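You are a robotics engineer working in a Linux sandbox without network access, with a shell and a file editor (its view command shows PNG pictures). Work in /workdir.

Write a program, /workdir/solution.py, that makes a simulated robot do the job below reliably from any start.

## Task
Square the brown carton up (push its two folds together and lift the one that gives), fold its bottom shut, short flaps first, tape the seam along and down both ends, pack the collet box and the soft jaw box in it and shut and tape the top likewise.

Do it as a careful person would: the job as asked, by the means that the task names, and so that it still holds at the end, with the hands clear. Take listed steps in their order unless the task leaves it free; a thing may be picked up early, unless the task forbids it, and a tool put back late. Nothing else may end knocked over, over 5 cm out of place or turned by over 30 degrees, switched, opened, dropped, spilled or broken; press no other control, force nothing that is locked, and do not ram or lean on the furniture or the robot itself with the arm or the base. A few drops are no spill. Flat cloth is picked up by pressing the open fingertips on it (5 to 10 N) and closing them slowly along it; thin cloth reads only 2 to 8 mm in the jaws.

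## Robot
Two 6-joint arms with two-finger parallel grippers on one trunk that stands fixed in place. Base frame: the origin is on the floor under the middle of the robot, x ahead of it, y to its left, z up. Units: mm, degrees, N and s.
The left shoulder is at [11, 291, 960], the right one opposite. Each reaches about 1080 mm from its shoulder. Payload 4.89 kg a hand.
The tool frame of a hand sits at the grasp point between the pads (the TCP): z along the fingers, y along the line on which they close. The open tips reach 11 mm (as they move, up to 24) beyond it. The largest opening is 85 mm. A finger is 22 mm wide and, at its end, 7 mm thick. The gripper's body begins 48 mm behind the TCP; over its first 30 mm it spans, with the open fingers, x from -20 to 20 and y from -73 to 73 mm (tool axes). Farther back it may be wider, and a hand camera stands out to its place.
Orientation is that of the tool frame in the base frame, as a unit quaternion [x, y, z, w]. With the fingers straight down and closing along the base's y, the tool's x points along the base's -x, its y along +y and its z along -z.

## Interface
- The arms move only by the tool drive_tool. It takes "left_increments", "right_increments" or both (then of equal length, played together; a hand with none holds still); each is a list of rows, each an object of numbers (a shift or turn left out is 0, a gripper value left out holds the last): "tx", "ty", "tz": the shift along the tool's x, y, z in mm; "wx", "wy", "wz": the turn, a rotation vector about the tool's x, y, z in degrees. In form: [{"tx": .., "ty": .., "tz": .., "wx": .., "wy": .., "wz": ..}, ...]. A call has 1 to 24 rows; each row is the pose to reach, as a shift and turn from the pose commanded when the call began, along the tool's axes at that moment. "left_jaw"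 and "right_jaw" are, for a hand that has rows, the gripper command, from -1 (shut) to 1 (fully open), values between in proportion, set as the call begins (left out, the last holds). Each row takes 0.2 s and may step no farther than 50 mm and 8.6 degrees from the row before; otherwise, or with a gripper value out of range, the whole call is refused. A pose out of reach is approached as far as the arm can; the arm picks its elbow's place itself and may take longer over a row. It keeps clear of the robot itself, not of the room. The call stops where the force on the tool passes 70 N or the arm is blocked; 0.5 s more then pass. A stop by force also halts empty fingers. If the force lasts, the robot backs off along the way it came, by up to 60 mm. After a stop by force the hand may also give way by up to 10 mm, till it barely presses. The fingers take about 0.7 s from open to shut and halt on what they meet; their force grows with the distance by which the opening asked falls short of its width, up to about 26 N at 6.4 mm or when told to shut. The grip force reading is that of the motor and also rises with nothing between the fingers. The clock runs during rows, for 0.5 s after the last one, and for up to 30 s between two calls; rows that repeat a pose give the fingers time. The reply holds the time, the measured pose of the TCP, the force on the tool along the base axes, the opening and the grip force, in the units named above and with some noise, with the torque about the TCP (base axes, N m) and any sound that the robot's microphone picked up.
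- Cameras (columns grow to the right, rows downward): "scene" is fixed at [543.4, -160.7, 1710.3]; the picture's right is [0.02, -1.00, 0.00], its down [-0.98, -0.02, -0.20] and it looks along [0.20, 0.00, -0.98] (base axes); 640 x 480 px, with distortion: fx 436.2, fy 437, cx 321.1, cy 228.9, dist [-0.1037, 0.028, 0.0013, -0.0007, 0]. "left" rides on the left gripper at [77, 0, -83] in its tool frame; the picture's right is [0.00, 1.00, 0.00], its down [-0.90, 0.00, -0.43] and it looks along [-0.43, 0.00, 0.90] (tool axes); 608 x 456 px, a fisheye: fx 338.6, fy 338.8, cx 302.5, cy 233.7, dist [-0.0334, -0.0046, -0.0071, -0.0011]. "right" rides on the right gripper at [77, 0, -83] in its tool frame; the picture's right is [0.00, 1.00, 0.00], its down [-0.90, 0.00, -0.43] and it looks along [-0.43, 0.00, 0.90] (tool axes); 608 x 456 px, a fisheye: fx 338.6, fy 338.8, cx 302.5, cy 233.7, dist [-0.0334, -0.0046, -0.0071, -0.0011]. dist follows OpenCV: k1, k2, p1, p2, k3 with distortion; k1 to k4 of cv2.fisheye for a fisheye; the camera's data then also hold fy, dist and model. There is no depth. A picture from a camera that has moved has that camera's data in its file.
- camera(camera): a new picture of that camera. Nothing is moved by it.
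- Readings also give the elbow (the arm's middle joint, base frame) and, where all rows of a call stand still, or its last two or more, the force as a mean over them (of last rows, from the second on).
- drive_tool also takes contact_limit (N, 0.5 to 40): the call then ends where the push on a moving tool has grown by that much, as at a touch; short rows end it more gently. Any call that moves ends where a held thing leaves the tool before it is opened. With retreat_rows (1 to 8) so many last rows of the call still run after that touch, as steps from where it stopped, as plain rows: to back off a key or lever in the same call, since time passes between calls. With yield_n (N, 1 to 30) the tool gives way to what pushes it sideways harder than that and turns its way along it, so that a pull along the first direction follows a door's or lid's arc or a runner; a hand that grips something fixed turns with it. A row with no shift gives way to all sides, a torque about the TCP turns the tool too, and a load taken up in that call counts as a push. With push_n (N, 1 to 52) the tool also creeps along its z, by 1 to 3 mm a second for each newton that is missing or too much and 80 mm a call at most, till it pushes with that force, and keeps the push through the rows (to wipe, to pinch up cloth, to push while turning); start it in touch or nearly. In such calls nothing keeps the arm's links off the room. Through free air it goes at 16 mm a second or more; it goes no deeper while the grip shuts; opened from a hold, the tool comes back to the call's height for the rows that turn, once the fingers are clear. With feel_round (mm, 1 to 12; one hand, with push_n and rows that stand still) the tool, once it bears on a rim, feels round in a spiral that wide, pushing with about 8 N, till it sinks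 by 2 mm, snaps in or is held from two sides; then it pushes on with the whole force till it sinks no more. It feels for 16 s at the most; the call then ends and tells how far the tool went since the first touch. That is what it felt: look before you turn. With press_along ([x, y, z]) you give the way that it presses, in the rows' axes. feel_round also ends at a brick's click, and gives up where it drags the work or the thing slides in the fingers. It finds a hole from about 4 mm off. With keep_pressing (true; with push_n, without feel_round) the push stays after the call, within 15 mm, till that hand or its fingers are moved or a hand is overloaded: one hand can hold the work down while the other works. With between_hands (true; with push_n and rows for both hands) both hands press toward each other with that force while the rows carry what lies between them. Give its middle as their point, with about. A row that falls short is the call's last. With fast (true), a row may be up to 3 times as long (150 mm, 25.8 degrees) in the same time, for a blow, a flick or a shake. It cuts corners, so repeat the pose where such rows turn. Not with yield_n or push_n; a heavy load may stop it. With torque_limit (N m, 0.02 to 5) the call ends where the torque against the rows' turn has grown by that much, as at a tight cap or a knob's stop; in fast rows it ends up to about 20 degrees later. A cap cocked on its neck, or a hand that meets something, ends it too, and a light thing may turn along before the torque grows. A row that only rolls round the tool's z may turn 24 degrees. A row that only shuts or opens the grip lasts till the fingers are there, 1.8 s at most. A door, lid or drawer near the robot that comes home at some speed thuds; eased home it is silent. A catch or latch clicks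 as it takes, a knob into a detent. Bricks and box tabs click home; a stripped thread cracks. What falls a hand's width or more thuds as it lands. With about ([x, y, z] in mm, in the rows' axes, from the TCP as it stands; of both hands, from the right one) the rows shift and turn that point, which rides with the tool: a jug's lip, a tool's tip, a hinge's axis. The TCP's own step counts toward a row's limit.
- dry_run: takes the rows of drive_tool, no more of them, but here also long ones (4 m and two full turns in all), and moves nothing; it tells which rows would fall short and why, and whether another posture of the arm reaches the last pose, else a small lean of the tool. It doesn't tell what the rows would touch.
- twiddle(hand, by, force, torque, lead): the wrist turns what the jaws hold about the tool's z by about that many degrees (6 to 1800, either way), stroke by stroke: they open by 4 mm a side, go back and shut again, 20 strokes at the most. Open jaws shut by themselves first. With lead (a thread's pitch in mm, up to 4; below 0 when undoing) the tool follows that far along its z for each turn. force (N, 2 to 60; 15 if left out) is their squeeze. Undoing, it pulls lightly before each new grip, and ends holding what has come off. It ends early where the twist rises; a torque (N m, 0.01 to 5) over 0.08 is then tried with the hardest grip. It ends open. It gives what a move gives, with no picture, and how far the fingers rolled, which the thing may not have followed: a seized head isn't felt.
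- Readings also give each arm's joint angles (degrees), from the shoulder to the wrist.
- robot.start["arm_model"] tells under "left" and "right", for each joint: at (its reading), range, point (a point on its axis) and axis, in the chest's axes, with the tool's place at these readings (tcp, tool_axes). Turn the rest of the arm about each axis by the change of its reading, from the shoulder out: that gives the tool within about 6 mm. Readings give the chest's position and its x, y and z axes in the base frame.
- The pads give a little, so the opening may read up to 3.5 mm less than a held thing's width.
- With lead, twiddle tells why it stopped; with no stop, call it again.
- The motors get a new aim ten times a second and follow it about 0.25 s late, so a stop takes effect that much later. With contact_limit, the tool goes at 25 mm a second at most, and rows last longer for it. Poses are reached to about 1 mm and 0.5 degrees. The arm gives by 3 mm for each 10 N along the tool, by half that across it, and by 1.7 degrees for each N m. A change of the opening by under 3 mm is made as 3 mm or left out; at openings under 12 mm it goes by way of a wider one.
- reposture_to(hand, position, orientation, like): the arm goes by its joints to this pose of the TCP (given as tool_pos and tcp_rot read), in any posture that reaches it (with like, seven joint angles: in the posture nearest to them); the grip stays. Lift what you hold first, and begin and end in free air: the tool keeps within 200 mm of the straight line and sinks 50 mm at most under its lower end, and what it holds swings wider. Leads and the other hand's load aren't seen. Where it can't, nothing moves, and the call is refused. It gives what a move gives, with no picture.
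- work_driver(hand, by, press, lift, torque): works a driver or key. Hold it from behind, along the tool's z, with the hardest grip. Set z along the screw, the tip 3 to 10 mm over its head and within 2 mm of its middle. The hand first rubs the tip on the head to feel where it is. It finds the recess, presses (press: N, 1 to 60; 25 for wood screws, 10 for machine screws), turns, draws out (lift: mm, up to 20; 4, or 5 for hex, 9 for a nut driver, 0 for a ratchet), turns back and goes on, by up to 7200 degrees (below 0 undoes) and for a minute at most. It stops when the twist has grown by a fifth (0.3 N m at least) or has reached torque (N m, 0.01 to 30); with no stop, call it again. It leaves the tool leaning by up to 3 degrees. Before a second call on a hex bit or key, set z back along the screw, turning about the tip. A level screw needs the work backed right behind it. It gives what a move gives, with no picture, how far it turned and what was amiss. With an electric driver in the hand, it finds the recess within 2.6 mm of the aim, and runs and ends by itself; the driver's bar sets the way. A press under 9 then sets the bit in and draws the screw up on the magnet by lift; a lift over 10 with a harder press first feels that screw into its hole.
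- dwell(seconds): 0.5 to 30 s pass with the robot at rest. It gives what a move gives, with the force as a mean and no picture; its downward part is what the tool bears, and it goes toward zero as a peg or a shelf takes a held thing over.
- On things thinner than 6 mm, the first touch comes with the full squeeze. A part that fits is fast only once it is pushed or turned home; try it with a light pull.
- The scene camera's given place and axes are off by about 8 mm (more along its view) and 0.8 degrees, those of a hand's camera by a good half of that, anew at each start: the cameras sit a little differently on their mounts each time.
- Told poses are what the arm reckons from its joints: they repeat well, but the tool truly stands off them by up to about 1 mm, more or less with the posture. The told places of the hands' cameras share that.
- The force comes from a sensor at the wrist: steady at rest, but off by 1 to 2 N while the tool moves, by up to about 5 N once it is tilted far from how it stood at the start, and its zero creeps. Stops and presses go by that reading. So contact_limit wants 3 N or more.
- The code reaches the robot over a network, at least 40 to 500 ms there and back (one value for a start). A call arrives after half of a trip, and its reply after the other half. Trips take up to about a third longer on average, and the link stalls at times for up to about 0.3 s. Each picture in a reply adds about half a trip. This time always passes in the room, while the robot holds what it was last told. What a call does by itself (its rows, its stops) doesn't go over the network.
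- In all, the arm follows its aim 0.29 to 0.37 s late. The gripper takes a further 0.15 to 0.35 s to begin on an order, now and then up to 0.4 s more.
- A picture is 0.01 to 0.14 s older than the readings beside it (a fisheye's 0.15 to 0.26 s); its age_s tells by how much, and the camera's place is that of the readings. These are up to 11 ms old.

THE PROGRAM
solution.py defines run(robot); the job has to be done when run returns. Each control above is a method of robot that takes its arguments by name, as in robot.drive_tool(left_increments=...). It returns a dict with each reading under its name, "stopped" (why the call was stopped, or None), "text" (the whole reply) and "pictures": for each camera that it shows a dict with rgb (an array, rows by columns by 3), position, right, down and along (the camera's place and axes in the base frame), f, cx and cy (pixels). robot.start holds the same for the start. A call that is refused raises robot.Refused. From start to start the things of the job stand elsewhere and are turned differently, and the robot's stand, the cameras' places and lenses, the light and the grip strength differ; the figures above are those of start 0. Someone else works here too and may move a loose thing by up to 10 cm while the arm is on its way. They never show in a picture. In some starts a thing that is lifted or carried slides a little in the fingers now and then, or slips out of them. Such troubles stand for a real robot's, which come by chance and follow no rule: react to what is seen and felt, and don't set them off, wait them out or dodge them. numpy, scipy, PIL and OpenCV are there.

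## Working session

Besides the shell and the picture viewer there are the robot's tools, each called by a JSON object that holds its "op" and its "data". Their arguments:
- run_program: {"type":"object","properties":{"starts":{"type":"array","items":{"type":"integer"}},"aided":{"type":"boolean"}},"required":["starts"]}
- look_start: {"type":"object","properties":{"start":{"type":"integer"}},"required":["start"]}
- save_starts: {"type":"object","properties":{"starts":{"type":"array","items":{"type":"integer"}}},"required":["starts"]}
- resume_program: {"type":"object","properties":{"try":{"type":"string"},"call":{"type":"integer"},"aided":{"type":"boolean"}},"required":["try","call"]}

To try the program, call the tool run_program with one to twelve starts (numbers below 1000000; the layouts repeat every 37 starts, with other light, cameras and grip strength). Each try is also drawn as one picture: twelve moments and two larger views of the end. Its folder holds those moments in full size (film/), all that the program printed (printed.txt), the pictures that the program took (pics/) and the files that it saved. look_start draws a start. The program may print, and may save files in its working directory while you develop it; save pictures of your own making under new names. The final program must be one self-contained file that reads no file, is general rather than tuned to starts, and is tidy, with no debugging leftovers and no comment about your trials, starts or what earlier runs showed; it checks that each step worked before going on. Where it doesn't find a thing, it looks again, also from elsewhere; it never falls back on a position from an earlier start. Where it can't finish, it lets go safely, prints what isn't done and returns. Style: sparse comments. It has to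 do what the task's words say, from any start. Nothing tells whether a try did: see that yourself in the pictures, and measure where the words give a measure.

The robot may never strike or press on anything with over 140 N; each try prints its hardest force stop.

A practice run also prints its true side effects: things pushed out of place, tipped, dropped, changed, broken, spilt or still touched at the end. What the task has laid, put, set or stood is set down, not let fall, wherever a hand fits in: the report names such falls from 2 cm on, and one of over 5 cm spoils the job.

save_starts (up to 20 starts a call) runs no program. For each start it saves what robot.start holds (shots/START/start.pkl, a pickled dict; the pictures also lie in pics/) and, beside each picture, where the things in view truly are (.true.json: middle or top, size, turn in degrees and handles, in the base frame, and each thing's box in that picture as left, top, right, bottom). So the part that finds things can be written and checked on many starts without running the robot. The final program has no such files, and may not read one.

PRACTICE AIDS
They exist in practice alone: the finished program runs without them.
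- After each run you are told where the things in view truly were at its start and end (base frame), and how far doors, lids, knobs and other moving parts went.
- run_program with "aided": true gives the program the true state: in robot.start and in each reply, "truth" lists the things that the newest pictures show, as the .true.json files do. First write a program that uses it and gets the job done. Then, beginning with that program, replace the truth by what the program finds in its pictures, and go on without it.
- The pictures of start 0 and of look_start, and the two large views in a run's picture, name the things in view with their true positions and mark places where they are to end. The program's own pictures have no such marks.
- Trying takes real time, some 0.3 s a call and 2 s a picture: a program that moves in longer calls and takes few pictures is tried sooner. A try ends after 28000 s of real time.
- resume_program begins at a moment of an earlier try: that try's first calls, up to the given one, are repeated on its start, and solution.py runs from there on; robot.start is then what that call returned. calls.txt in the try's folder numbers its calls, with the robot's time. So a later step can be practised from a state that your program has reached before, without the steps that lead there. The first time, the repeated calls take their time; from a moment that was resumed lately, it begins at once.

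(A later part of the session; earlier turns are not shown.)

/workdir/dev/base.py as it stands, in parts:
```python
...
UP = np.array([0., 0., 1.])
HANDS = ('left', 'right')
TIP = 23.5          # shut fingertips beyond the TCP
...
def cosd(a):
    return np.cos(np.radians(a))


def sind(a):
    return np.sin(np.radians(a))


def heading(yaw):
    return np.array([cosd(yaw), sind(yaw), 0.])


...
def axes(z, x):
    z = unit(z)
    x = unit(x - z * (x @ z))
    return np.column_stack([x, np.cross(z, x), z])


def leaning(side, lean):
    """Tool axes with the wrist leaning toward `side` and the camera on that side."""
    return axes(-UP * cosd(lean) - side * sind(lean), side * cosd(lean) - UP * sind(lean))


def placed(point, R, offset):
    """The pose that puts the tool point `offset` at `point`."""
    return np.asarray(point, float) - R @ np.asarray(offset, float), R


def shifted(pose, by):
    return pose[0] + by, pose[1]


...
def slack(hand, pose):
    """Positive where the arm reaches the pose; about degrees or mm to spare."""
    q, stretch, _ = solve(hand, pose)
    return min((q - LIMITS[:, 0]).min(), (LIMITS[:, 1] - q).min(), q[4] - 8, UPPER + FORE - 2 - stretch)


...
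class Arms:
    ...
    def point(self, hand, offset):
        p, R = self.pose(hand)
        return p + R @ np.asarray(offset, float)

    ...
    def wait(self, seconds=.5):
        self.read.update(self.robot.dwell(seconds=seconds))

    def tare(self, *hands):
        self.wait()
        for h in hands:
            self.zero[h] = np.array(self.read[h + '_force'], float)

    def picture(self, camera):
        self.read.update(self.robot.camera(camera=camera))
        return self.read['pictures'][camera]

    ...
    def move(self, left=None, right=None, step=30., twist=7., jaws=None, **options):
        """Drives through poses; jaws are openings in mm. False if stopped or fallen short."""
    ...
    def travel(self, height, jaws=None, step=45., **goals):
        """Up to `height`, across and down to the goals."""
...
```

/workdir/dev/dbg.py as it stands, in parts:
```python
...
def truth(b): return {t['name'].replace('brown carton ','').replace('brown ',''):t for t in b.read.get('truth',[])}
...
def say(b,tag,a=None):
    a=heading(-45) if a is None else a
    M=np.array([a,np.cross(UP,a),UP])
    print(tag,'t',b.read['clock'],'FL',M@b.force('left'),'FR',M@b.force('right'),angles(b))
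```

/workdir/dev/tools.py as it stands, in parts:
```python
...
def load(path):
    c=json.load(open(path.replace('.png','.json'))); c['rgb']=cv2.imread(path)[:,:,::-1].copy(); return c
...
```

```bash
cd /workdir/dev; cat base.py; echo ------; cat cam.py; echo ------; cat dbg.py; echo -----; cat e9.py; echo -----; cat tools.py; cat mk.sh; cat sheet.py
```

```text
import numpy as np
import cv2
from scipy.spatial.transform import Rotation

UP = np.array([0., 0., 1.])
HANDS = ('left', 'right')
TIP = 23.5          # shut fingertips beyond the TCP


class Trouble(Exception):
    pass


# ---------------------------------------------------------------- geometry

def unit(v):
    v = np.asarray(v, float)
    return v / np.linalg.norm(v)


def cosd(a):
    return np.cos(np.radians(a))


def sind(a):
    return np.sin(np.radians(a))


def heading(yaw):
    return np.array([cosd(yaw), sind(yaw), 0.])


def wrap(angle, period=360):
    return (angle + period / 2) % period - period / 2


def turn(axis, angle):
    return Rotation.from_rotvec(unit(axis) * np.radians(angle)).as_matrix()


def axes(z, x):
    z = unit(z)
    x = unit(x - z * (x @ z))
    return np.column_stack([x, np.cross(z, x), z])


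def leaning(side, lean):
    """Tool axes with the wrist leaning toward `side` and the camera on that side."""
    return axes(-UP * cosd(lean) - side * sind(lean), side * cosd(lean) - UP * sind(lean))


def placed(point, R, offset):
    """The pose that puts the tool point `offset` at `point`."""
    return np.asarray(point, float) - R @ np.asarray(offset, float), R


def shifted(pose, by):
    return pose[0] + by, pose[1]


def angle_between(A, B):
    return np.degrees(Rotation.from_matrix(A.T @ B).magnitude())


# ---------------------------------------------------------------- kinematics

MIRROR = np.diag([1., -1., 1.])
SHOULDER = np.array([60., -420., 960.])
UPPER, FORE, SIDE, WRIST, HAND = 425., 392., 134., 100., 242.
LIMITS = np.array([[-170, 170], [-95, 112], [2, 164], [-66, 273], [0, 170], [-175, 175]], float)


def solve(hand, pose):
    """Joint angles, the stretch from shoulder to wrist, and the points of the arm."""
    p, R = pose
    if hand == 'left':
        p, R = MIRROR @ p, MIRROR @ R @ MIRROR
    z = R[:, 2]
    w = p - HAND * z - SHOULDER
    q1 = np.arctan2(w[1], w[0]) - np.arcsin(min(1., SIDE / np.hypot(w[0], w[1])))
    out = np.array([np.cos(q1), np.sin(q1), 0.])
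    side = np.cross(UP, out)
    link = unit(np.cross(z, side) + 1e-9)
    w1 = w - WRIST * link
    stretch = np.hypot(w1 @ out, w1[2])
    q3 = np.arccos(np.clip((stretch ** 2 - UPPER ** 2 - FORE ** 2) / (2 * UPPER * FORE), -1, 1))
    q2 = np.arctan2(w1 @ out, w1[2]) - np.arctan2(FORE * np.sin(q3), UPPER + FORE * np.cos(q3))
    q4 = q2 + q3 + np.pi / 2 - np.arctan2(link @ out, link[2])
    q5 = np.arccos(np.clip(z @ side, -1, 1))
    q6 = np.arctan2(R[:, 0] @ np.cross(link, z), -R[:, 0] @ link)
    q = np.degrees([q1, q2, q3, q4, q5, q6])
    q[3] = wrap(q[3] - 103.5) + 103.5
    elbow = UPPER * (out * np.sin(q2) + UP * np.cos(q2))
    points = SHOULDER + np.array([138 * side, elbow + 138 * side, elbow + 7 * side, w1 - 127 * side,
                                  w1, w, w + WRIST * z, w + HAND * z])
    return q, stretch, points @ MIRROR if hand == 'left' else points


def tool_axes(hand, q):
    out = heading(q[0])
    side = np.cross(UP, out)
    pitch = q[1] + q[2] + 90 - q[3]
    link = out * sind(pitch) + UP * cosd(pitch)
    z = cosd(q[4]) * side + sind(q[4]) * np.cross(side, link)
    R = axes(z, -cosd(q[5]) * link + sind(q[5]) * np.cross(link, z))
    return MIRROR @ R @ MIRROR if hand == 'left' else R


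def slack(hand, pose):
    """Positive where the arm reaches the pose; about degrees or mm to spare."""
    q, stretch, _ = solve(hand, pose)
    return min((q - LIMITS[:, 0]).min(), (LIMITS[:, 1] - q).min(), q[4] - 8, UPPER + FORE - 2 - stretch)


def swing(hand, start, goal):
    """A straight path whose turn follows the joints, so that none passes its end."""
    qa, qb = solve(hand, start)[0], solve(hand, goal)[0]
    n = int(max(np.abs(qb - qa)[3:].max() / 12, angle_between(start[1], goal[1]) / 12)) + 1
    return [(start[0] + (goal[0] - start[0]) * s, tool_axes(hand, qa + (qb - qa) * s))
            for s in np.arange(1, n) / n] + [goal]


# ---------------------------------------------------------------- the arms

class Arms:
    def __init__(self, robot):
        self.robot = robot
        self.read = dict(robot.start)
        self.aim = {h: self.pose(h) for h in HANDS}
        self.zero = {h: np.zeros(3) for h in HANDS}

    def pose(self, hand):
        return (np.array(self.read[hand + '_tool_pos'], float),
                Rotation.from_quat(self.read[hand + '_tcp_rot']).as_matrix())

    def point(self, hand, offset):
        p, R = self.pose(hand)
        return p + R @ np.asarray(offset, float)

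    def force(self, hand):
        return np.array(self.read[hand + '_force'], float) - self.zero[hand]

    def width(self, hand):
        return float(self.read[hand + '_width'])

    def wait(self, seconds=.5):
        self.read.update(self.robot.dwell(seconds=seconds))

    def tare(self, *hands):
        self.wait()
        for h in hands:
            self.zero[h] = np.array(self.read[h + '_force'], float)

    def picture(self, camera):
        self.read.update(self.robot.camera(camera=camera))
        return self.read['pictures'][camera]

    def rows(self, paths, step, twist):
        at = dict(self.aim)
        rows = {h: [] for h in paths}
        for i in range(max(len(p) for p in paths.values())):
            to = {h: p[min(i, len(p) - 1)] for h, p in paths.items()}
            n = max(max(np.linalg.norm(to[h][0] - at[h][0]) / step, angle_between(at[h][1], to[h][1]) / twist)
                    for h in paths)
            n = int(n - 1e-6) + 1
            for h in paths:
                spin = Rotation.from_matrix(at[h][1].T @ to[h][1]).as_rotvec()
                rows[h] += [(at[h][0] + (to[h][0] - at[h][0]) * s, at[h][1] @ Rotation.from_rotvec(spin * s).as_matrix())
                            for s in np.arange(1, n + 1) / n]
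                at[h] = to[h]
        return rows

    def move(self, left=None, right=None, step=30., twist=7., jaws=None, **options):
        """Drives through poses; jaws are openings in mm. False if stopped or fallen short."""
        paths = {h: p if isinstance(p, list) else [p] for h, p in zip(HANDS, (left, right)) if p is not None}
        rows = self.rows(paths, step, twist)
        for first in range(0, len(next(iter(rows.values()))), 24):
            call = dict(options)
            for h in rows:
                p0, R0 = self.aim[h]
                call[h + '_increments'] = [
                    dict(zip(('tx', 'ty', 'tz', 'wx', 'wy', 'wz'), map(float, [
                        *(R0.T @ (p - p0)), *Rotation.from_matrix(R0.T @ R).as_rotvec(degrees=True)])))
                    for p, R in rows[h][first:first + 24]]
                if jaws and h in jaws:
                    call[h + '_jaw'] = float(np.clip(jaws[h] / 42.5 - 1, -1, 1))
            reply = self.robot.drive_tool(**call)
            self.read.update(reply)
            short = [h for h in rows if any(k.startswith(h + ' hand') for k in reply)]
            DEBUG(self, reply, rows, short)
            for h in rows:
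                self.aim[h] = self.pose(h) if reply['stopped'] or h in short else rows[h][first:first + 24][-1]
            if reply['stopped'] or short:
                return False
        return True

    def grip(self, rows=3, **jaws):
        self.move(jaws=jaws, **{h: [self.aim[h]] * rows for h in jaws})

    def travel(self, height, jaws=None, step=45., **goals):
        """Up to `height`, across and down to the goals."""
        paths = {}
        for h, goal in goals.items():
            start = self.aim[h]
            a = shifted(start, UP * max(0., height - start[0][2]))
            b = shifted(goal, UP * max(0., height - goal[0][2]))
            paths[h] = a, swing(h, a, b), goal
        n = max(len(p[1]) for p in paths.values())
        paths = {h: [a] + [mid[(i * len(mid)) // n] for i in range(n)] + [goal] for h, (a, mid, goal) in paths.items()}
        return self.move(jaws=jaws, step=step, twist=8., **paths)
------
def project(c,P):
    P=np.asarray(P,float)-np.asarray(c['position'])
    x,y,z=P@np.asarray(c['right']),P@np.asarray(c['down']),P@np.asarray(c['along'])
    k=c['dist']
    if c['model']=='fisheye':
        r=np.hypot(x,y)+1e-9; t=np.arctan2(r,z); t2=np.minimum(t,1.35)**2
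        s=t*(1+t2*(k[0]+t2*(k[1]+t2*(k[2]+t2*k[3]))))/r
        x,y=x*s,y*s
    else:
        z=np.maximum(z,1e-3); x,y=x/z,y/z; r2=np.minimum(x*x+y*y,2.5)
        s=1+r2*(k[0]+r2*(k[1]+r2*k[4]))
        x,y=x*s+2*k[2]*x*y+k[3]*(r2+2*x*x),y*s+k[2]*(r2+2*y*y)+2*k[3]*x*y
    return np.stack([c['f']*x+c['cx'],c['fy']*y+c['cy']],-1)
def rays(c,uv):
    uv=np.asarray(uv,float).reshape(-1,1,2)
    K=np.array([[c['f'],0,c['cx']],[0,c['fy'],c['cy']],[0,0,1.]]); k=np.asarray(c['dist'],float)
    n=(cv2.fisheye.undistortPoints(uv,K,k) if c['model']=='fisheye' else cv2.undistortPoints(uv,K,k)).reshape(-1,2)
    d=n[:,:1]*np.asarray(c['right'])+n[:,1:]*np.asarray(c['down'])+np.asarray(c['along'])
    return d/np.linalg.norm(d,axis=1,keepdims=True)
def on_level(c,uv,z):
    d=rays(c,uv); p=np.asarray(c['position'])
    return p+d*((z-p[2])/d[:,2])[:,None]
def ortho(c,o,ex,ey,w,h,res=1.):
    a,b=np.meshgrid((np.arange(int(w/res))*res-w/2),(np.arange(int(h/res))*res-h/2))
    uv=project(c,np.asarray(o)+a[...,None]*np.asarray(ex)+b[...,None]*np.asarray(ey)).astype(np.float32)
    return cv2.remap(c['rgb'],uv[...,0],uv[...,1],cv2.INTER_CUBIC)
------

# ---- dev only
np.set_printoptions(precision=1,suppress=True,linewidth=200)
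NCALL=[0]
def DEBUG(arms,reply,rows,short):
    if reply['stopped'] and 'as much as was asked' not in reply['stopped']: print('  STOP t',reply['clock'],reply['stopped'][:110])
    for k in reply:
        if ' hand' in k or 'sound' in k or 'heard' in k or 'tape' in k: print('  MSG t',reply['clock'],k[:60],str(reply[k])[:170])
def truth(b): return {t['name'].replace('brown carton ','').replace('brown ',''):t for t in b.read.get('truth',[])}
def angles(b):
    T=truth(b); c=T.get('carton',{})
    return ' '.join(f"{''.join(w[0] for w in k.split())}={t['now']:.0f}" for k,t in sorted(T.items()) if 'now' in t)+f" c={c.get('centre')} y={c.get('yaw')} t={c.get('tilt')}".replace('.0','')
def say(b,tag,a=None):
    a=heading(-45) if a is None else a
    M=np.array([a,np.cross(UP,a),UP])
    print(tag,'t',b.read['clock'],'FL',M@b.force('left'),'FR',M@b.force('right'),angles(b))
-----
def run(robot):
    b=Arms(robot)
    T=truth(b); F=np.array(T['carton']['centre']); F[2]=740; u=heading(T['carton']['yaw']); v=np.cross(UP,u)
    def L(s,h,lean=0): return placed(F+u*s+UP*(h+22*sind(lean)),leaning(-u,lean),[-11,0,TIP])
    def R(s,h,lean=0): return placed(F+u*s+UP*h,leaning(u,lean),[-11,0,TIP])
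    print(slack('left',L(-100,2,50)),slack('right',R(250,2)))
    b.travel(900,left=L(-112,30),right=R(252,30),jaws={'left':0,'right':0})
    b.move(left=L(-104,3),right=R(243,2),step=12)
    b.move(left=[L(-86,3)]*2,right=[R(225,2)]*2,step=5); b.picture('scene'); say(b,'sq')
    tab=((6,14,0),(9,12,0),(13,8,0),(20,4,0),(30,2,0),(40,0,10),(50,0,25),(60,0,40),(70,0,50),(90,0,50),(105,0,50),(120,0,50))
    def step(th,d,lean):
        r=140 if th<45 else 140-min(14,(th-45)*.5)
        back=0 if not lean else min(22*sind(lean)*cosd(th)/sind(th),0)
        return L(-100+d+back,3,lean),R(99+r*cosd(th)-d,r*sind(th)-8*cosd(th)*(th<90))
    for t in tab:
        l,r=step(*t); b.move(left=l,right=r,step=8); say(b,t[0])
    b.move(right=[step(th,0,50)[1] for th in (105,90,75,60)]+[R(200,120)],step=15); say(b,'rel')
    b.picture('scene'); b.picture('left')
    b.tare('right')
    b.travel(930,right=R(90,150))
    b.move(right=R(90,100),contact_limit=4,step=10); say(b,'touch'); print(b.point('right',[-11,0,TIP])-F)
-----
import pickle,glob,os,sys
import json
for f in ('base.py','cam.py','dbg.py'): exec(open('/workdir/dev/'+f).read())
np.set_printoptions(precision=1,suppress=True,linewidth=200)
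def load(path):
    c=json.load(open(path.replace('.png','.json'))); c['rgb']=cv2.imread(path)[:,:,::-1].copy(); return c
def grid(im,w,h,res,step=20):
    im=im.copy(); ov=im.copy()
    for a in range(-int(w/2//step)*step,int(w/2)+1,step):
        x=int(round((a+w/2)/res)); cv2.line(ov,(x,0),(x,im.shape[0]),(255,255,0) if a else (255,0,0),1); cv2.putText(im,str(a),(x+1,10),0,.35,(255,255,255))
    for a in range(-int(h/2//step)*step,int(h/2)+1,step):
        y=int(round((a+h/2)/res)); cv2.line(ov,(0,y),(im.shape[1],y),(255,255,0) if a else (255,0,0),1); cv2.putText(im,str(a),(0,y-1),0,.35,(255,255,255))
    return cv2.addWeighted(im,.75,ov,.25,0)
def save(im,n='a'): cv2.imwrite(f'/workdir/tmp/{n}.png',im[:,:,::-1])
def tri(cs,uvs):
    A=np.zeros((3,3)); b=np.zeros(3); ds=[]
    for c,uv in zip(cs,uvs):
        d=rays(c,uv)[0]; M=np.eye(3)-np.outer(d,d); A+=M; b+=M@np.asarray(c['position'])
    P=np.linalg.solve(A,b)
    return P,[np.round(project(c,P)-uv,1) for c,uv in zip(cs,uvs)]
#!/bin/bash
cd /workdir/dev; cat base.py cam.py dbg.py "$@" > ../solution.py; python3 -c "import ast;ast.parse(open('/workdir/solution.py').read())"
import cv2,numpy as np,glob,sys,os
run=sorted(glob.glob('/workdir/runs/*'))[-1] if sys.argv[1]=='.' else glob.glob(f'/workdir/runs/{sys.argv[1]}*')[0]
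pat=sys.argv[2] if len(sys.argv)>2 else '*'
cols=int(sys.argv[3]) if len(sys.argv)>3 else 3
sl=eval('slice('+sys.argv[4].replace(':',',')+')') if len(sys.argv)>4 else slice(None)
fs=sorted(glob.glob(f'{run}/pics/*{pat}*.png'.replace('***','*')),key=lambda f:int(os.path.basename(f).split('_')[0]))[sl]
w=min(1920//cols,960); h=w*3//4
a=[]
for f in fs:
    im=cv2.resize(cv2.imread(f),(w,h),interpolation=cv2.INTER_AREA if w<608 else cv2.INTER_CUBIC)
    cv2.putText(im,os.path.basename(f)[:-4],(5,18),0,.6,(0,255,255),2); a.append(im)
while len(a)%cols: a.append(a[0]*0)
cv2.imwrite('/workdir/tmp/a.png',np.vstack([np.hstack(a[i:i+cols]) for i in range(0,len(a),cols)]))
print(run,len(fs))
```

View /workdir/start0/pics/000_scene.png

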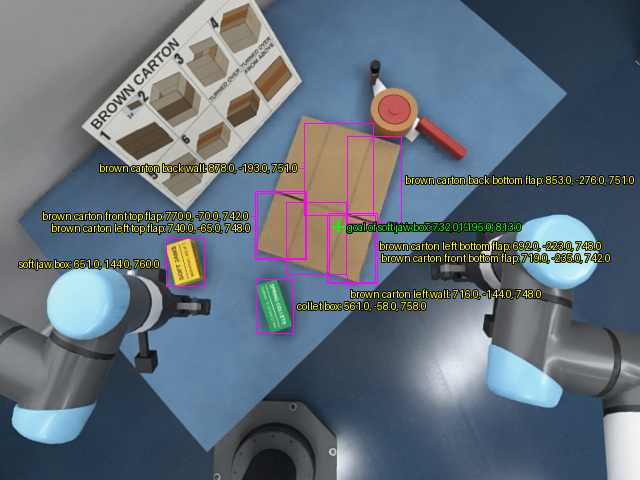

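```bash
cd /workdir; ls runs/013_start17 runs/013_start17/*/ ; cat runs/013_start17/calls.txt | cut -c1-150; cat runs/013_start17/printed.txt | cut -c1-250; cat shots/17/pics/000_scene.true.json | head -c 3000
```

```text
runs/013_start17:
calls.txt
film
film.png
pics
printed.txt
solution.py

runs/013_start17/film/:
00_0s.png
01_6s.png
02_6s.png
03_11s.png
04_17s.png
05_23s.png
06_23s.png
07_29s.png
08_33s.png
09_38s.png
10_38s.png
11_38s.png

runs/013_start17/pics/:
000_left.json
000_left.png
000_right.json
000_right.png
000_scene.json
000_scene.png
006_scene.json
006_scene.png
023_scene.json
023_scene.png
024_left.json
024_left.png
1 6.4 s drive_tool
2 7.9 s drive_tool
3 9.3 s drive_tool
4 11.1 s drive_tool
5 11.1 s camera
6 12.2 s drive_tool
7 13.1 s drive_tool
8 14.3 s drive_tool
9 15.6 s drive_tool
10 17.2 s drive_tool
11 18.7 s drive_tool
12 20.3 s drive_tool
13 21.9 s drive_tool
14 23.2 s drive_tool
15 25.2 s drive_tool
16 27.0 s drive_tool
17 28.7 s drive_tool
18 32.5 s drive_tool
19 32.6 s camera
20 32.7 s camera
21 33.9 s dwell
22 35.8 s drive_tool
23 37.7 s drive_tool
42.50986304230756 37.493017737730575
sq t 11.1 FL [-39.2   1.    8.4] FR [36.8  1.1  0.6] bbf=0 btf=0 bw=176 fbf=0 ftf=0 lbf=0 ltf=0 lw=4 c=[718, 9, 742] y=-45 t=0
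6 t 12.2 FL [-39.    1.3   8.3] FR [39.   0.8  1.1] bbf=0 btf=0 bw=175 fbf=0 ftf=0 lbf=0 ltf=0 lw=5 c=[718, 9, 742] y=-45 t=0
9 t 13.1 FL [-33.4  -0.5   6.3] FR [32.8  0.4  2.3] bbf=0 btf=0 bw=171 fbf=0 ftf=0 lbf=0 ltf=0 lw=9 c=[718, 9, 742] y=-45 t=0
13 t 14.3 FL [-22.3   0.    3.5] FR [23.6 -0.8  2.6] bbf=0 btf=0 bw=168 fbf=0 ftf=0 lbf=0 ltf=0 lw=12 c=[718, 9, 742] y=-45 t=0
20 t 15.6 FL [-13.5   0.4   1.8] FR [15.9  0.5  2.1] bbf=0 btf=0 bw=161 fbf=0 ftf=0 lbf=0 ltf=0 lw=19 c=[718, 10, 742] y=-45 t=0
30 t 17.2 FL [-10.    0.4   0.4] FR [12.   0.4  3.1] bbf=0 btf=0 bw=151 fbf=0 ftf=0 lbf=0 ltf=0 lw=29 c=[717, 10, 742] y=-45 t=0
40 t 18.7 FL [-5.8  0.6 -2.1] FR [7.  0.6 1.8] bbf=0 btf=0 bw=140 fbf=0 ftf=0 lbf=0 ltf=0 lw=40 c=[716, 11, 743] y=-45 t=1
50 t 20.3 FL [-4.9  1.  -1.6] FR [5.5 0.7 2.8] bbf=0 btf=0 bw=127 fbf=0 ftf=0 lbf=0 ltf=0 lw=53 c=[716, 11, 746] y=-45 t=2
60 t 21.9 FL [-3.2  1.1 -1.4] FR [2.8 0.4 0.9] bbf=0 btf=0 bw=114 fbf=0 ftf=0 lbf=0 ltf=0 lw=66 c=[717, 11, 749] y=-45 t=4
70 t 23.2 FL [-2.4  1.3 -0.2] FR [2.8 0.2 0.6] bbf=0 btf=0 bw=102 fbf=0 ftf=0 lbf=0 ltf=0 lw=78 c=[717, 11, 750] y=-45 t=5
90 t 25.2 FL [-1.7  1.  -0.1] FR [1.8 0.3 0.3] bbf=0 btf=0 bw=84 fbf=0 ftf=0 lbf=0 ltf=0 lw=96 c=[717, 11, 753] y=-45 t=4
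105 t 27.0 FL [-1.5  0.6  0. ] FR [1.6 0.6 1. ] bbf=0 btf=0 bw=70 fbf=0 ftf=0 lbf=0 ltf=0 lw=110 c=[714, 14, 753] y=-45 t=5
120 t 28.7 FL [-1.5  1.2 -0.4] FR [ 3.  -0.4  1.8] bbf=0 btf=0 bw=56 fbf=0 ftf=0 lbf=0 ltf=0 lw=124 c=[710, 18, 752] y=-45 t=6
rel t 32.5 FL [ 0.2  1.1 -0.3] FR [0.  0.6 0. ] bbf=0 btf=0 bw=117 fbf=0 ftf=0 lbf=0 ltf=0 lw=63 c=[710, 17, 750] y=-45 t=5
  MSG t 37.7 stopped in row 3 (right hand) the force on the tool changed by as much as was asked; the commanded pose now lies on the row's line, as far along as the tool got
touch t 37.7 FL [ 0.1  1.1 -0.3] FR [0.5 0.2 0.2] bbf=0 btf=0 bw=120 fbf=0 ftf=0 lbf=0 ltf=0 lw=60 rbf=-0 rtf=-0 c=[711, 17, 749] y=-45 t=4
[ 64.2 -64.1 130.9]
{"time_s": 0.0, "things": [{"name": "brown carton", "centre": [718.0, 11.0, 742.0], "size": [200.0, 101.0, 4.0], "yaw": -45.0, "tilt": 0, "foot_top_z": [740.0, 743.0]}, {"name": "collet box", "centre": [460.0, 163.0, 758.0], "size": [105.0, 48.0, 36.0], "yaw": 17.0, "tilt": 0, "foot_top_z": [740.0, 776.0], "box": [177, 219, 229, 281]}, {"name": "brown carton inside", "top": [686.0, -21.0, 813.0], "size": [188.0, 128.0], "yaw": -45.0}, {"name": "soft jaw box", "centre": [651.0, 279.0, 760.0], "size": [90.0, 55.0, 40.0], "yaw": 53.0, "tilt": 0, "foot_top_z": [740.0, 780.0], "box": [218, 116, 254, 169]}, {"name": "brown carton back bottom flap", "centre": [756.0, -149.0, 751.0], "handles": [[759.0, -192.0, 751.0]], "moves": "turns", "axis": [0.71, -0.71, 0.0], "pivot": [781.0, -124.0, 751.0], "now": 0.0, "shut_open": [90.0, 0.0], "box": [377, 240, 479, 276]}, {"name": "brown carton front bottom flap", "centre": [657.0, -50.0, 742.0], "handles": [[615.0, -47.0, 742.0]], "moves": "turns", "axis": [-0.71, 0.71, 0.0], "pivot": [682.0, -25.0, 742.0], "now": 0.0, "shut_open": [90.0, 0.0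], "box": [305, 241, 406, 277]}, {"name": "brown carton left bottom flap", "centre": [638.0, -26.0, 748.0], "handles": [[635.0, -61.0, 749.0]], "moves": "turns", "axis": [0.71, -0.71, 0.03], "pivot": [663.0, -1.0, 748.0], "now": 0.0, "shut_open": [90.0, 0.0], "box": [304, 237, 375, 275]}, {"name": "brown carton back wall", "centre": [817.0, -88.0, 751.0], "moves": "turns", "axis": [-0.71, -0.71, 0.0], "pivot": [887.0, -159.0, 749.0], "now": 178.0, "shut_open": [90.0, 0.0], "box": [374, 189, 479, 241]}, {"name": "brown carton left wall", "centre": [696.0, 32.0, 748.0], "moves": "turns", "axis": [-0.71, -0.71, 0.0], "pivot": [746.0, -18.0, 749.0], "now": 2.0, "shut_open": [90.0, 0.0], "box": [303, 190, 376, 238]}, {"name": "brown carton back top flap", "centre": [878.0, -27.0, 751.0], "handles": [[897.0, -8.0, 751.0]], "moves": "turns", "axis": [-0.71, 0.71, 0.0], "pivot": [852.0, -53.0, 751.0], "now": 0.0, "shut_open": [90.0, 0.0], "box": [375, 155, 473, 190]}, {"name": "brown carton left top flap", "centre": [755.0, 90.0, 748.0], "handles": [[774.0, 109.0, 748.0]], "moves": "turns", "axis": [-0.71, 0.71, -0.03], "pivot": [729.0, 65.0, 748.0], "now": 0.0, "shut_open": [90.0, 0.0], "box": [305, 157, 374, 191]}, {"name": "brown carton front top flap", "centre": [779.0, 72.0, 742.0], "handles": [[798.0, 91.0, 742.0]], "moves": "turns", "axis": [0.71, -0.71, 0.0], "pivot": [754.0, 46.0, 742.0], "now": 0.0, "shut_open": [90.0, 0.0], "box": [306, 156, 376, 189]}]}
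```

```bash
cd /workdir/dev; cat > e10.py <<'E'
def run(robot):
    b=Arms(robot)
    F=np.array([718.,11,740]); u=heading(-45); v=np.cross(UP,u)
    def R(s,h,lean=0): return placed(F+u*s+UP*h,leaning(u,lean),[-11,0,TIP])
    say(b,'start'); p=b.point('right',[-11,0,TIP])-F; print(p@u,p[2])
    b.move(right=R(24,95),step=8); say(b,'down')
    b.move(left=shifted(b.aim['left'],-u*30),step=10); say(b,'leftoff')
    b.move(right=R(15,85),left=shifted(b.aim['left'],-u*120+UP*30),step=15); say(b,'leftoff2')
    for s,h in ((8,75),(0,65)):
        b.move(right=R(s,h),step=8); say(b,(s,h))
    b.move(right=[R(30,110),R(110,140),R(180,160)],step=15); say(b,'rel'); b.wait(5); say(b,'5s')
    b.picture('scene')
E
./mk.sh e10.py
```

```text
(no output)
```

{"op": "resume_program", "data": {"try": "013_start17", "call": 17, "aided": true}}

```text
start 17: the program ran to its end; ended at 46 s after 8 calls; force stops 0; side effects: none; picture: runs/014_start17/film.png
truly, at the start (base frame, mm): brown carton middle [718.0, 11.0, 742.0], turned -45.0 degrees; collet box middle [460.0, 163.0, 758.0], turned 17.0 degrees; brown carton inside top [686.0, -21.0, 813.0], turned -45.0 degrees; soft jaw box middle [651.0, 279.0, 760.0], turned 53.0 degrees; brown carton back bottom flap middle [756.0, -149.0, 751.0], turned to 0.0 degrees (shut 90.0, open 0.0); brown carton front bottom flap middle [657.0, -50.0, 742.0], turned to 0.0 degrees (shut 90.0, open 0.0); brown carton left bottom flap middle [638.0, -26.0, 748.0], turned to 0.0 degrees (shut 90.0, open 0.0); brown carton back wall middle [817.0, -88.0, 751.0], turned to 178.0 degrees (shut 90.0, open 0.0); brown carton left wall middle [696.0, 32.0, 748.0], turned to 2.0 degrees (shut 90.0, open 0.0);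 brown carton back top flap middle [878.0, -27.0, 751.0], turned to 0.0 degrees (shut 90.0, open 0.0); brown carton left top flap middle [755.0, 90.0, 748.0], turned to 0.0 degrees (shut 90.0, open 0.0); brown carton front top flap middle [779.0, 72.0, 742.0], turned to 0.0 degrees (shut 90.0, open 0.0)
truly, at the end (base frame, mm): brown carton middle [662.0, 66.0, 742.0], turned -45.0 degrees; collet box middle [460.0, 163.0, 758.0], turned 17.0 degrees; brown carton inside top [631.0, 34.0, 813.0], turned -45.0 degrees; soft jaw box middle [651.0, 279.0, 760.0], turned 53.0 degrees; brown carton left wall middle [592.0, 136.0, 814.0], turned to 87.6 degrees (shut 90.0, open 0.0); brown carton left top flap middle [650.0, 194.0, 814.0], turned to -0.0 degrees (shut 90.0, open 0.0); brown carton left bottom flap middle [534.0, 77.0, 814.0], turned to -0.0 degrees (shut 90.0, open 0.0); brown carton right wall middle [736.0, -8.0, 814.0], turned to 87.6 degrees (shut 90.0, open 0.0); brown carton right bottom flap middle [678.0, -66.0, 813.0], turned to -0.0 degrees (shut 90.0, open 0.0); brown carton right top flap middle [794.0, 51.0, 813.0], turned to -0.0 degrees (shut 90.0, open 0.0); brown carton back wall middle [666.0, 62.0, 885.0], turned to 92.4 degrees (shut 90.0, open 0.0); brown carton front top flap middle [723.0, 127.0, 742.0], turned to 0.1 degrees (shut 90.0, open 0.0); brown carton front bottom flap middle [601.0, 5.0, 742.0], turned to 0.0 degrees (shut 90.0, open 0.0); red tape gun middle [1004.0, -235.0, 769.0], turned 55.0 degrees; brown carton back top flap middle [727.0, 123.0, 885.0], turned to 0.0 degrees (shut 90.0, open 0.0); brown carton back bottom flap middle [605.0, 1.0, 885.0], turned to 0.0 degrees (shut 90.0, open 0.0)
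truly, parts that move: brown carton back bottom flap turns from 90 (shut) to 0 (open) degrees: 0 at the start, 0 to 0 on the way, 0 at the end; brown carton front bottom flap turns from 90 (shut) to 0 (open) degrees: 0 at the start, 0 to 0 on the way, 0 at the end; brown carton left bottom flap turns from 90 (shut) to 0 (open) degrees: 0 at the start, 0 to 0 on the way, -0 at the end; brown carton back wall turns from 90 (shut) to 0 (open) degrees: 178 at the start, 45 to 178 on the way, 92.4 at the end; brown carton left wall turns from 90 (shut) to 0 (open) degrees: 2 at the start, 2 to 135 on the way, 87.6 at the end; brown carton back top flap turns from 90 (shut) to 0 (open) degrees: 0 at the start, 0 to 0 on the way, 0 at the end; brown carton left top flap turns from 90 (shut) to 0 (open) degrees: 0 at the start, 0 to 0 on the way, -0 at the end; brown carton front top flap turns from 90 (shut) to 0 (open) degrees: 0 at the start, 0 to 0.1 on the way, 0.1 at the end
start t 28.7 FL [-1.5  1.2 -0.4] FR [ 3.  -0.4  1.8] bbf=0 btf=0 bw=56 fbf=0 ftf=0 lbf=0 ltf=0 lw=124 c=[710, 18, 752] y=-45 t=6
36.84211221292492 110.54793673005327
down t 30.1 FL [-8.1  1.6 -4.5] FR [12.3 -0.4 12.6] bbf=0 btf=0 bw=45 fbf=0 ftf=0 lbf=0 ltf=0 lw=135 c=[716, 12, 756] y=-45 t=8
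leftoff t 31.5 FL [ 0.   0.7 -1.4] FR [0.9 0.8 2.4] bbf=0 btf=0 bw=49 fbf=0 ftf=0 lbf=0 ltf=0 lw=131 c=[709, 20, 749] y=-45 t=4
leftoff2 t 34.0 FL [ 0.3  0.6 -0.3] FR [1.1 0.1 1.8] bbf=0 btf=0 bw=47 fbf=0 ftf=0 lbf=-0 ltf=-0 lw=133 c=[707, 21, 742] y=-45 t=0
(8, 75) t 35.2 FL [ 0.2  0.8 -0.3] FR [ 5.9 -0.8 15. ] bbf=0 btf=0 bw=45 fbf=0 ftf=0 lbf=-0 ltf=-0 lw=135 c=[706, 23, 742] y=-45 t=0
(0, 65) t 36.4 FL [0.  0.6 0.1] FR [1.3 0.4 1.9] bbf=0 btf=0 bw=57 fbf=0 ftf=0 lbf=-0 ltf=-0 lw=123 c=[671, 57, 742] y=-45 t=0
rel t 40.1 FL [ 0.4  0.6 -0.2] FR [-0.6  0.1  0.2] bbf=0 btf=0 bw=92 fbf=0 ftf=0 lbf=-0 ltf=-0 lw=88 c=[662, 66, 742] y=-45 t=0
5s t 45.7 FL [0.2 0.5 0.1] FR [-0.9  0.2  0.4] bbf=0 btf=0 bw=92 fbf=0 ftf=0 lbf=-0 ltf=-0 lw=88 c=[662, 66, 742] y=-45 t=0
```

```bash
cd /workdir
python3 - <<'E'
import json,glob,numpy as np
u=np.array([.7071,-.7071]);v=np.array([.7071,.7071]);O=np.array([650,0])
names=set()
for s in range(37):
    T={}
    for f in glob.glob(f'shots/{s}/pics/*.true.json'):
        for t in json.load(open(f))['things']: T[t['name']]=t; names.add(t['name'])
    out=f'{s:2d} '
    for n in ('brown carton','collet box','soft jaw box','red tape gun'):
        t=T.get(n)
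        if t: p=np.array(t['centre'][:2])-O; out+=f"| {p@u:5.0f} {p@v:5.0f} {t['yaw']+45:5.0f} "
        else: out+='|'+' '*19
    for n in T:
        if 'leaf' in n or 'card' in n or 'sheet' in n:
            t=T[n]; p=np.array(t['centre'][:2])-O; out+=f"| {p@u:5.0f} {p@v:5.0f} {t['yaw']+45:5.0f} "
    print(out)
print(names)
T={}
for f in glob.glob('shots/4/pics/*.true.json'):
    for t in json.load(open(f))['things']: T[t['name']]=t
for n in T:
    if 'carton' not in n: print(T[n])
E
```

```text
 0 |   175   -41    28 |   -22  -104  -115 |  -101   103    64 |                   
 1 |   232   -82    17 |  -139   -76   222 |    21   -17    39 |                   |   138   257    -2 
 2 |    16    78     8 |  -182    26   192 |  -207   284   207 |                   
 3 |   206   -58   -16 |     4  -129   129 |     3    -4   -89 |                   
 4 |    90   -45     0 |   -64   -93   -97 |  -122   106  -115 |   467   -16   100 |   161   289     0 
 5 |   173  -100    14 |  -129   -14   -57 |    11    86   -94 |                   |   146   341    -2 
 6 |   163    40    -5 |   -58  -112  -109 |   -23    19   -63 |                   
 7 |   146   -26     2 |   -35   -54   156 |  -171    21    49 |   516   -16   100 
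 8 |   111  -104     6 |   -49  -120   -89 |  -116   103   123 |                   |   103   305    -8 
 9 |    59   126     1 |  -153   -45   -35 |  -195   148   211 |                   
10 |                   |  -129   -37    96 |     6   115  -111 |                   
11 |    91    55     0 |  -102   -48    23 |  -174   163   193 |                   
12 |   140    55     0 |   -74    74    -9 |  -124   203   -27 |                   
13 |   117   -59    84 |   -50   183    14 |   -48    38    64 |                   
14 |    73   -59    -8 |   -28   165  -116 |  -182   135   151 |                   
15 |    21    88   -17 |  -158   -51    26 |  -170   166   121 |                   
16 |   197    11    -5 |   -45   -12   -87 |    -6   230    31 |                   
17 |    40    56     0 |  -250   -19    62 |  -197   198    98 |                   
18 |   202   -15   -22 |   -46  -100  -102 |  -142   -13    81 |                   |   221   231    -6 
19 |   112   -42   -22 |  -157   -72   -93 |  -100   119   -21 |   446   -18   112 |   253   266     1 
20 |   141   -45     0 |  -140   -68   184 |   -62    88    92 |   516   -16   100 |   210   289     0 
21 |   163   -42    27 |   -57    31   142 |    54   143   188 |                   |   188   344    11 
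22 |   117   115   -22 |   -75   -11   204 |  -104   194   153 |                   
23 |    74   -16    -4 |  -109   -14   156 |  -168    97   154 |                   |    80   271     3 
24 |   190    56     0 |    11    17   191 |    13   182    91 |                   
25 |   190   -45     0 |    33  -142    82 |  -128   -63   177 |                   
26 |   191   -95     0 |   -95  -159    48 |   -70    50   120 |                   |   260   239     0 
27 |   112   102    -2 |  -183   117   -52 |  -132   268   127 |                   
28 |   170   -95     5 |   -55   -92   204 |  -160    -6    91 |                   
29 |   100   -16    19 |   -88   -18   156 |  -208    92    35 |                   |   216   394    -3 
30 |   132  -107    12 |   -95   -89    22 |   -62    62   -75 |                   
31 |   283  -120    19 |    69   -89   164 |   -13    37   183 |                   
32 |   211   -62    12 |    10    24   -98 |   -41   154   159 |                   |   163   334    -7 
33 |   176    26   -28 |   -45   -93   166 |   -59    91   -40 |                   
34 |   216    45   -12 |     0   -42    48 |     7    86   148 |                   |   173   334   -12 
35 |   140     6     0 |  -170   -16    -4 |   -28   -69    16 |                   
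36 |   112    36    21 |  -109    44    86 |   -99   191  -129 |                   
{'brown carton front top flap', 'collet box', 'brown carton left top flap', 'brown carton back wall', 'soft jaw box', 'red tape gun', 'leaflet', 'brown carton left wall', 'brown carton back bottom flap', 'brown carton right bottom flap', 'brown carton left bottom flap', 'brown carton back top flap', 'brown carton', 'brown carton right wall', 'brown carton inside', 'brown carton front bottom flap'}
{'name': 'collet box', 'centre': [539.0, -20.0, 758.0], 'size': [105.0, 48.0, 36.0], 'yaw': -142.0, 'tilt': 0, 'foot_top_z': [740.0, 776.0], 'box': [25, 34, 125, 148]}
{'name': 'soft jaw box', 'centre': [639.0, 161.0, 760.0], 'size': [90.0, 55.0, 40.0], 'yaw': -160.0, 'tilt': 0, 'foot_top_z': [740.0, 780.0], 'box': [158, 109, 246, 207]}
{'name': 'red tape gun', 'centre': [969.0, -341.0, 769.0], 'size': [307.0, 125.0, 58.0], 'yaw': 55.0, 'tilt': 0, 'foot_top_z': [740.0, 798.0], 'handles': [[929.0, -427.0, 769.0]], 'box': [-25, 292, 69, 377]}
{'name': 'leaflet', 'centre': [968.0, 91.0, 873.0], 'size': [420.0, 193.0, 265.0], 'yaw': -45.0, 'tilt': 0, 'foot_top_z': [740.0, 1005.0], 'box': [126, 240, 330, 471]}
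```

View /workdir/runs/014_start17/film.png

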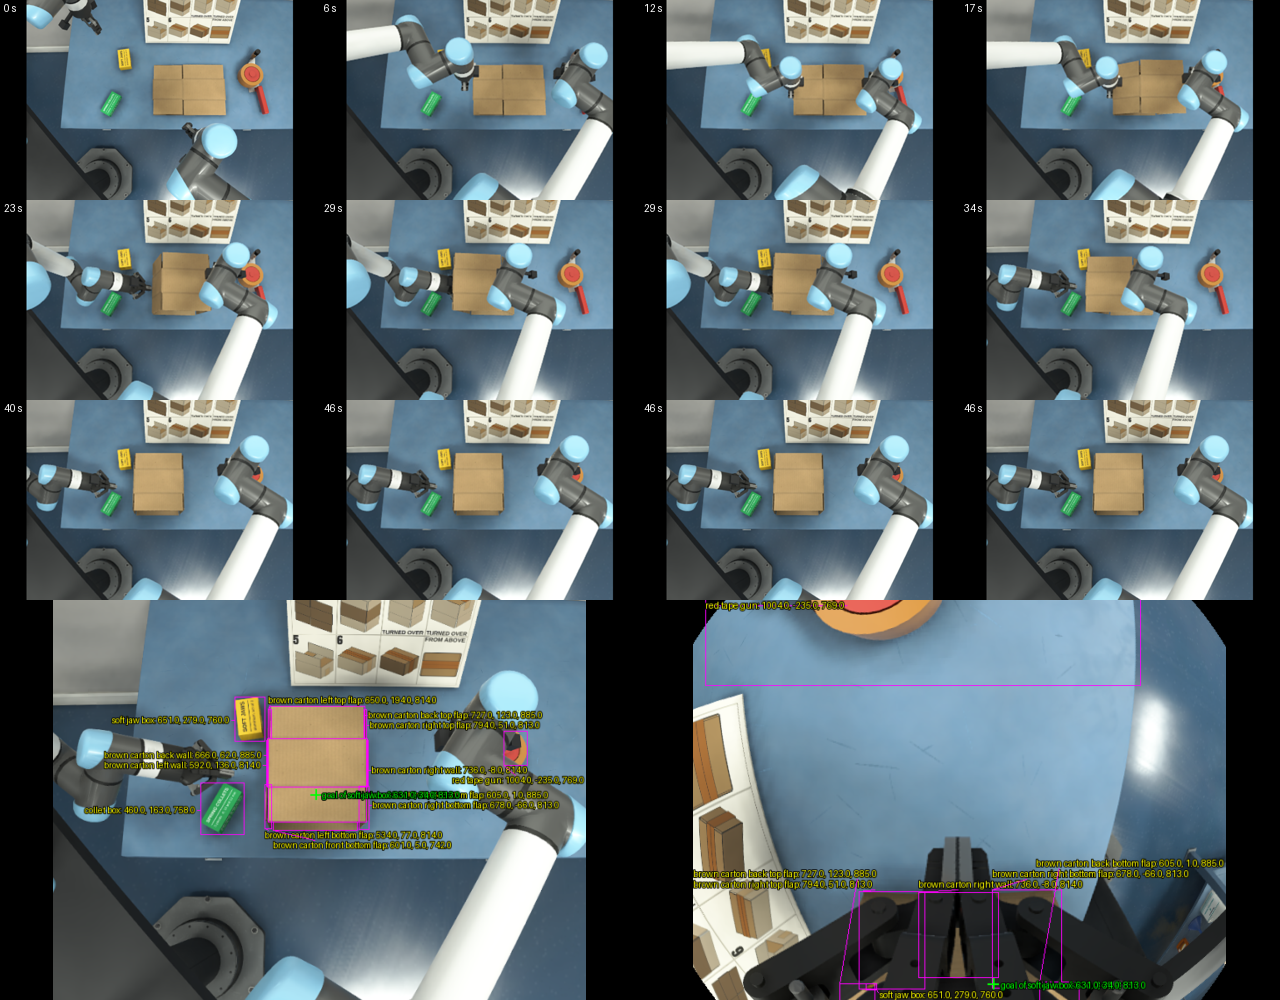

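```bash
cd /workdir/dev; cat > t.py <<'E'
exec(open('tools.py').read())
def pinch(hand,C,a,e,g,gap=0):
    s=1 if hand=='right' else -1
    R=axes(-s*a*cosd(g)-e*sind(g),s*a*sind(g)-e*cosd(g))
    return placed(C+s*a*(101.75+gap),R,[-11,0,17])
for C0 in ([662,66],[680,0],[620,0],[720,-60],[760,40]):
  for yaw in (-45,-65,-90):
    a=heading(yaw); v=np.cross(UP,a)
    out=[]
    for g in (35,50):
      for e0 in (-75,-60,-45):
        sl={h:min(slack(h,pinch(h,np.array([*C0,z]),a,UP*cosd(e0+r)+v*sind(e0+r),g,gap)) for r,z,gap in ((0,810,30),(0,890,0),(30,890,0),(60,890,0),(90,890,0),(90,858,30))) for h in HANDS}
        out.append(f"g{g} e{e0}: {sl['left']:4.0f}{sl['right']:5.0f}")
    print(C0,yaw,' | '.join(out))
E
python3 t.py
```

```text
[662, 66] -45 g35 e-75:   -4  -29 | g35 e-60:    5  -68 | g35 e-45:   15 -104 | g50 e-75:    7  -12 | g50 e-60:   21  -64 | g50 e-45:   25 -111
[662, 66] -65 g35 e-75:    0    3 | g35 e-60:   14    9 | g35 e-45:   19    8 | g50 e-75:    2   18 | g50 e-60:   17   23 | g50 e-45:   28  -16
[662, 66] -90 g35 e-75:   12   26 | g35 e-60:   15   26 | g35 e-45:   18   25 | g50 e-75:   20   21 | g50 e-60:   32   39 | g50 e-45:   35   38
[680, 0] -45 g35 e-75:    6  -32 | g35 e-60:   15  -69 | g35 e-45:   20 -104 | g50 e-75:   18  -11 | g50 e-60:   32  -61 | g50 e-45:   25 -107
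[680, 0] -65 g35 e-75:    6    1 | g35 e-60:   18    9 | g35 e-45:   17    1 | g50 e-75:   10   12 | g50 e-60:   25   19 | g50 e-45:   29  -18
[680, 0] -90 g35 e-75:   20   20 | g35 e-60:   21   21 | g35 e-45:   22   22 | g50 e-75:   22   22 | g50 e-60:   40   40 | g50 e-45:   40   40
[620, 0] -45 g35 e-75:   -1   -3 | g35 e-60:    8  -11 | g35 e-45:   16  -45 | g50 e-75:   13   -3 | g50 e-60:   27   -4 | g50 e-45:   25  -50
[620, 0] -65 g35 e-75:   -3    1 | g35 e-60:    8    9 | g35 e-45:   17   16 | g50 e-75:    2   12 | g50 e-60:   16   18 | g50 e-45:   27   26
[620, 0] -90 g35 e-75:   19   19 | g35 e-60:   20   20 | g35 e-45:   22   22 | g50 e-75:   13   13 | g50 e-60:   33   33 | g50 e-45:   35   35
[720, -60] -45 g35 e-75:   17  -63 | g35 e-60:   26  -98 | g35 e-45:   24 -131 | g50 e-75:   29  -38 | g50 e-60:   38  -85 | g50 e-45:   26 -130
[720, -60] -65 g35 e-75:   16   -1 | g35 e-60:   22    2 | g35 e-45:   16  -33 | g50 e-75:   20    8 | g50 e-60:   34    2 | g50 e-45:   27  -48
[720, -60] -90 g35 e-75:   27   14 | g35 e-60:   26   16 | g35 e-45:   26   19 | g50 e-75:   29   28 | g50 e-60:   40   34 | g50 e-45:   39   36
[760, 40] -45 g35 e-75:   12 -118 | g35 e-60:   21 -156 | g35 e-45:   18 -191 | g50 e-75:   21  -98 | g50 e-60:   35 -148 | g50 e-45:   25 -195
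[760, 40] -65 g35 e-75:   16    1 | g35 e-60:   22  -43 | g35 e-45:   17  -84 | g50 e-75:   18    4 | g50 e-60:   33  -53 | g50 e-45:   30 -104
[760, 40] -90 g35 e-75:   17   25 | g35 e-60:   18   25 | g35 e-45:   21   25 | g50 e-75:   33   34 | g50 e-60:   36   40 | g50 e-45:   35   31
```

```bash
cd /workdir/dev; cat > ex.py <<'E'
def pinch(hand,C,a,e,gap=0,g=50):
    s=1 if hand=='right' else -1
    R=axes(-s*a*cosd(g)-e*sind(g),s*a*sind(g)-e*cosd(g))
    return placed(C+s*a*(100+gap),R,[-11,0,19])
def both(C,yaw,e,gap):
    a=heading(yaw); v=np.cross(UP,a)
    return {h:pinch(h,C,a,UP*cosd(e)+v*sind(e),gap) for h in HANDS}
def paths(L): return {h:[p[h] for p in L] for h in HANDS}
E
cat > e11.py <<'E'
def run(robot):
    b=Arms(robot)
    T=truth(b)
    C=(np.array(T['left wall']['centre'])+np.array(T['right wall']['centre']))/2; print(C)
    b.travel(950,jaws={'left':60,'right':60},**both(C,-45,-45,30))
    b.tare('left','right')
    for gap in (6,2,-1,-3):
        b.move(step=8,**both(C,-45,-45,gap)); say(b,gap)
    b.picture('scene')
    D=np.array([660,10,740+150.])
    up=C*1; up[2]=D[2]
    b.move(step=15,**both(up,-45,-45,-3)); say(b,'up')
    for k in range(3):
        L=[both(up+(D-up)*s,-45-35*s,-45+90*s,-3) for s in (np.arange(1,7)/18+k/3)]
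        b.move(step=20,twist=6,**paths(L)); say(b,'turn',heading(-45-35*(k+1)/3))
    E=D*1; E[2]=740+121
    b.move(step=10,**both(E,-80,45,-3)); say(b,'low',heading(-80))
    E[2]=740+118
    b.move(step=10,**both(E,-80,45,-3)); say(b,'low',heading(-80))
    b.move(step=8,**both(E,-80,45,30)); b.picture('scene'); say(b,'off',heading(-80))
    for k,t in truth(b).items(): print(k,t.get('centre'),t.get('pivot'),t.get('now'))
E
./mk.sh ex.py e11.py
```

```text
(no output)
```

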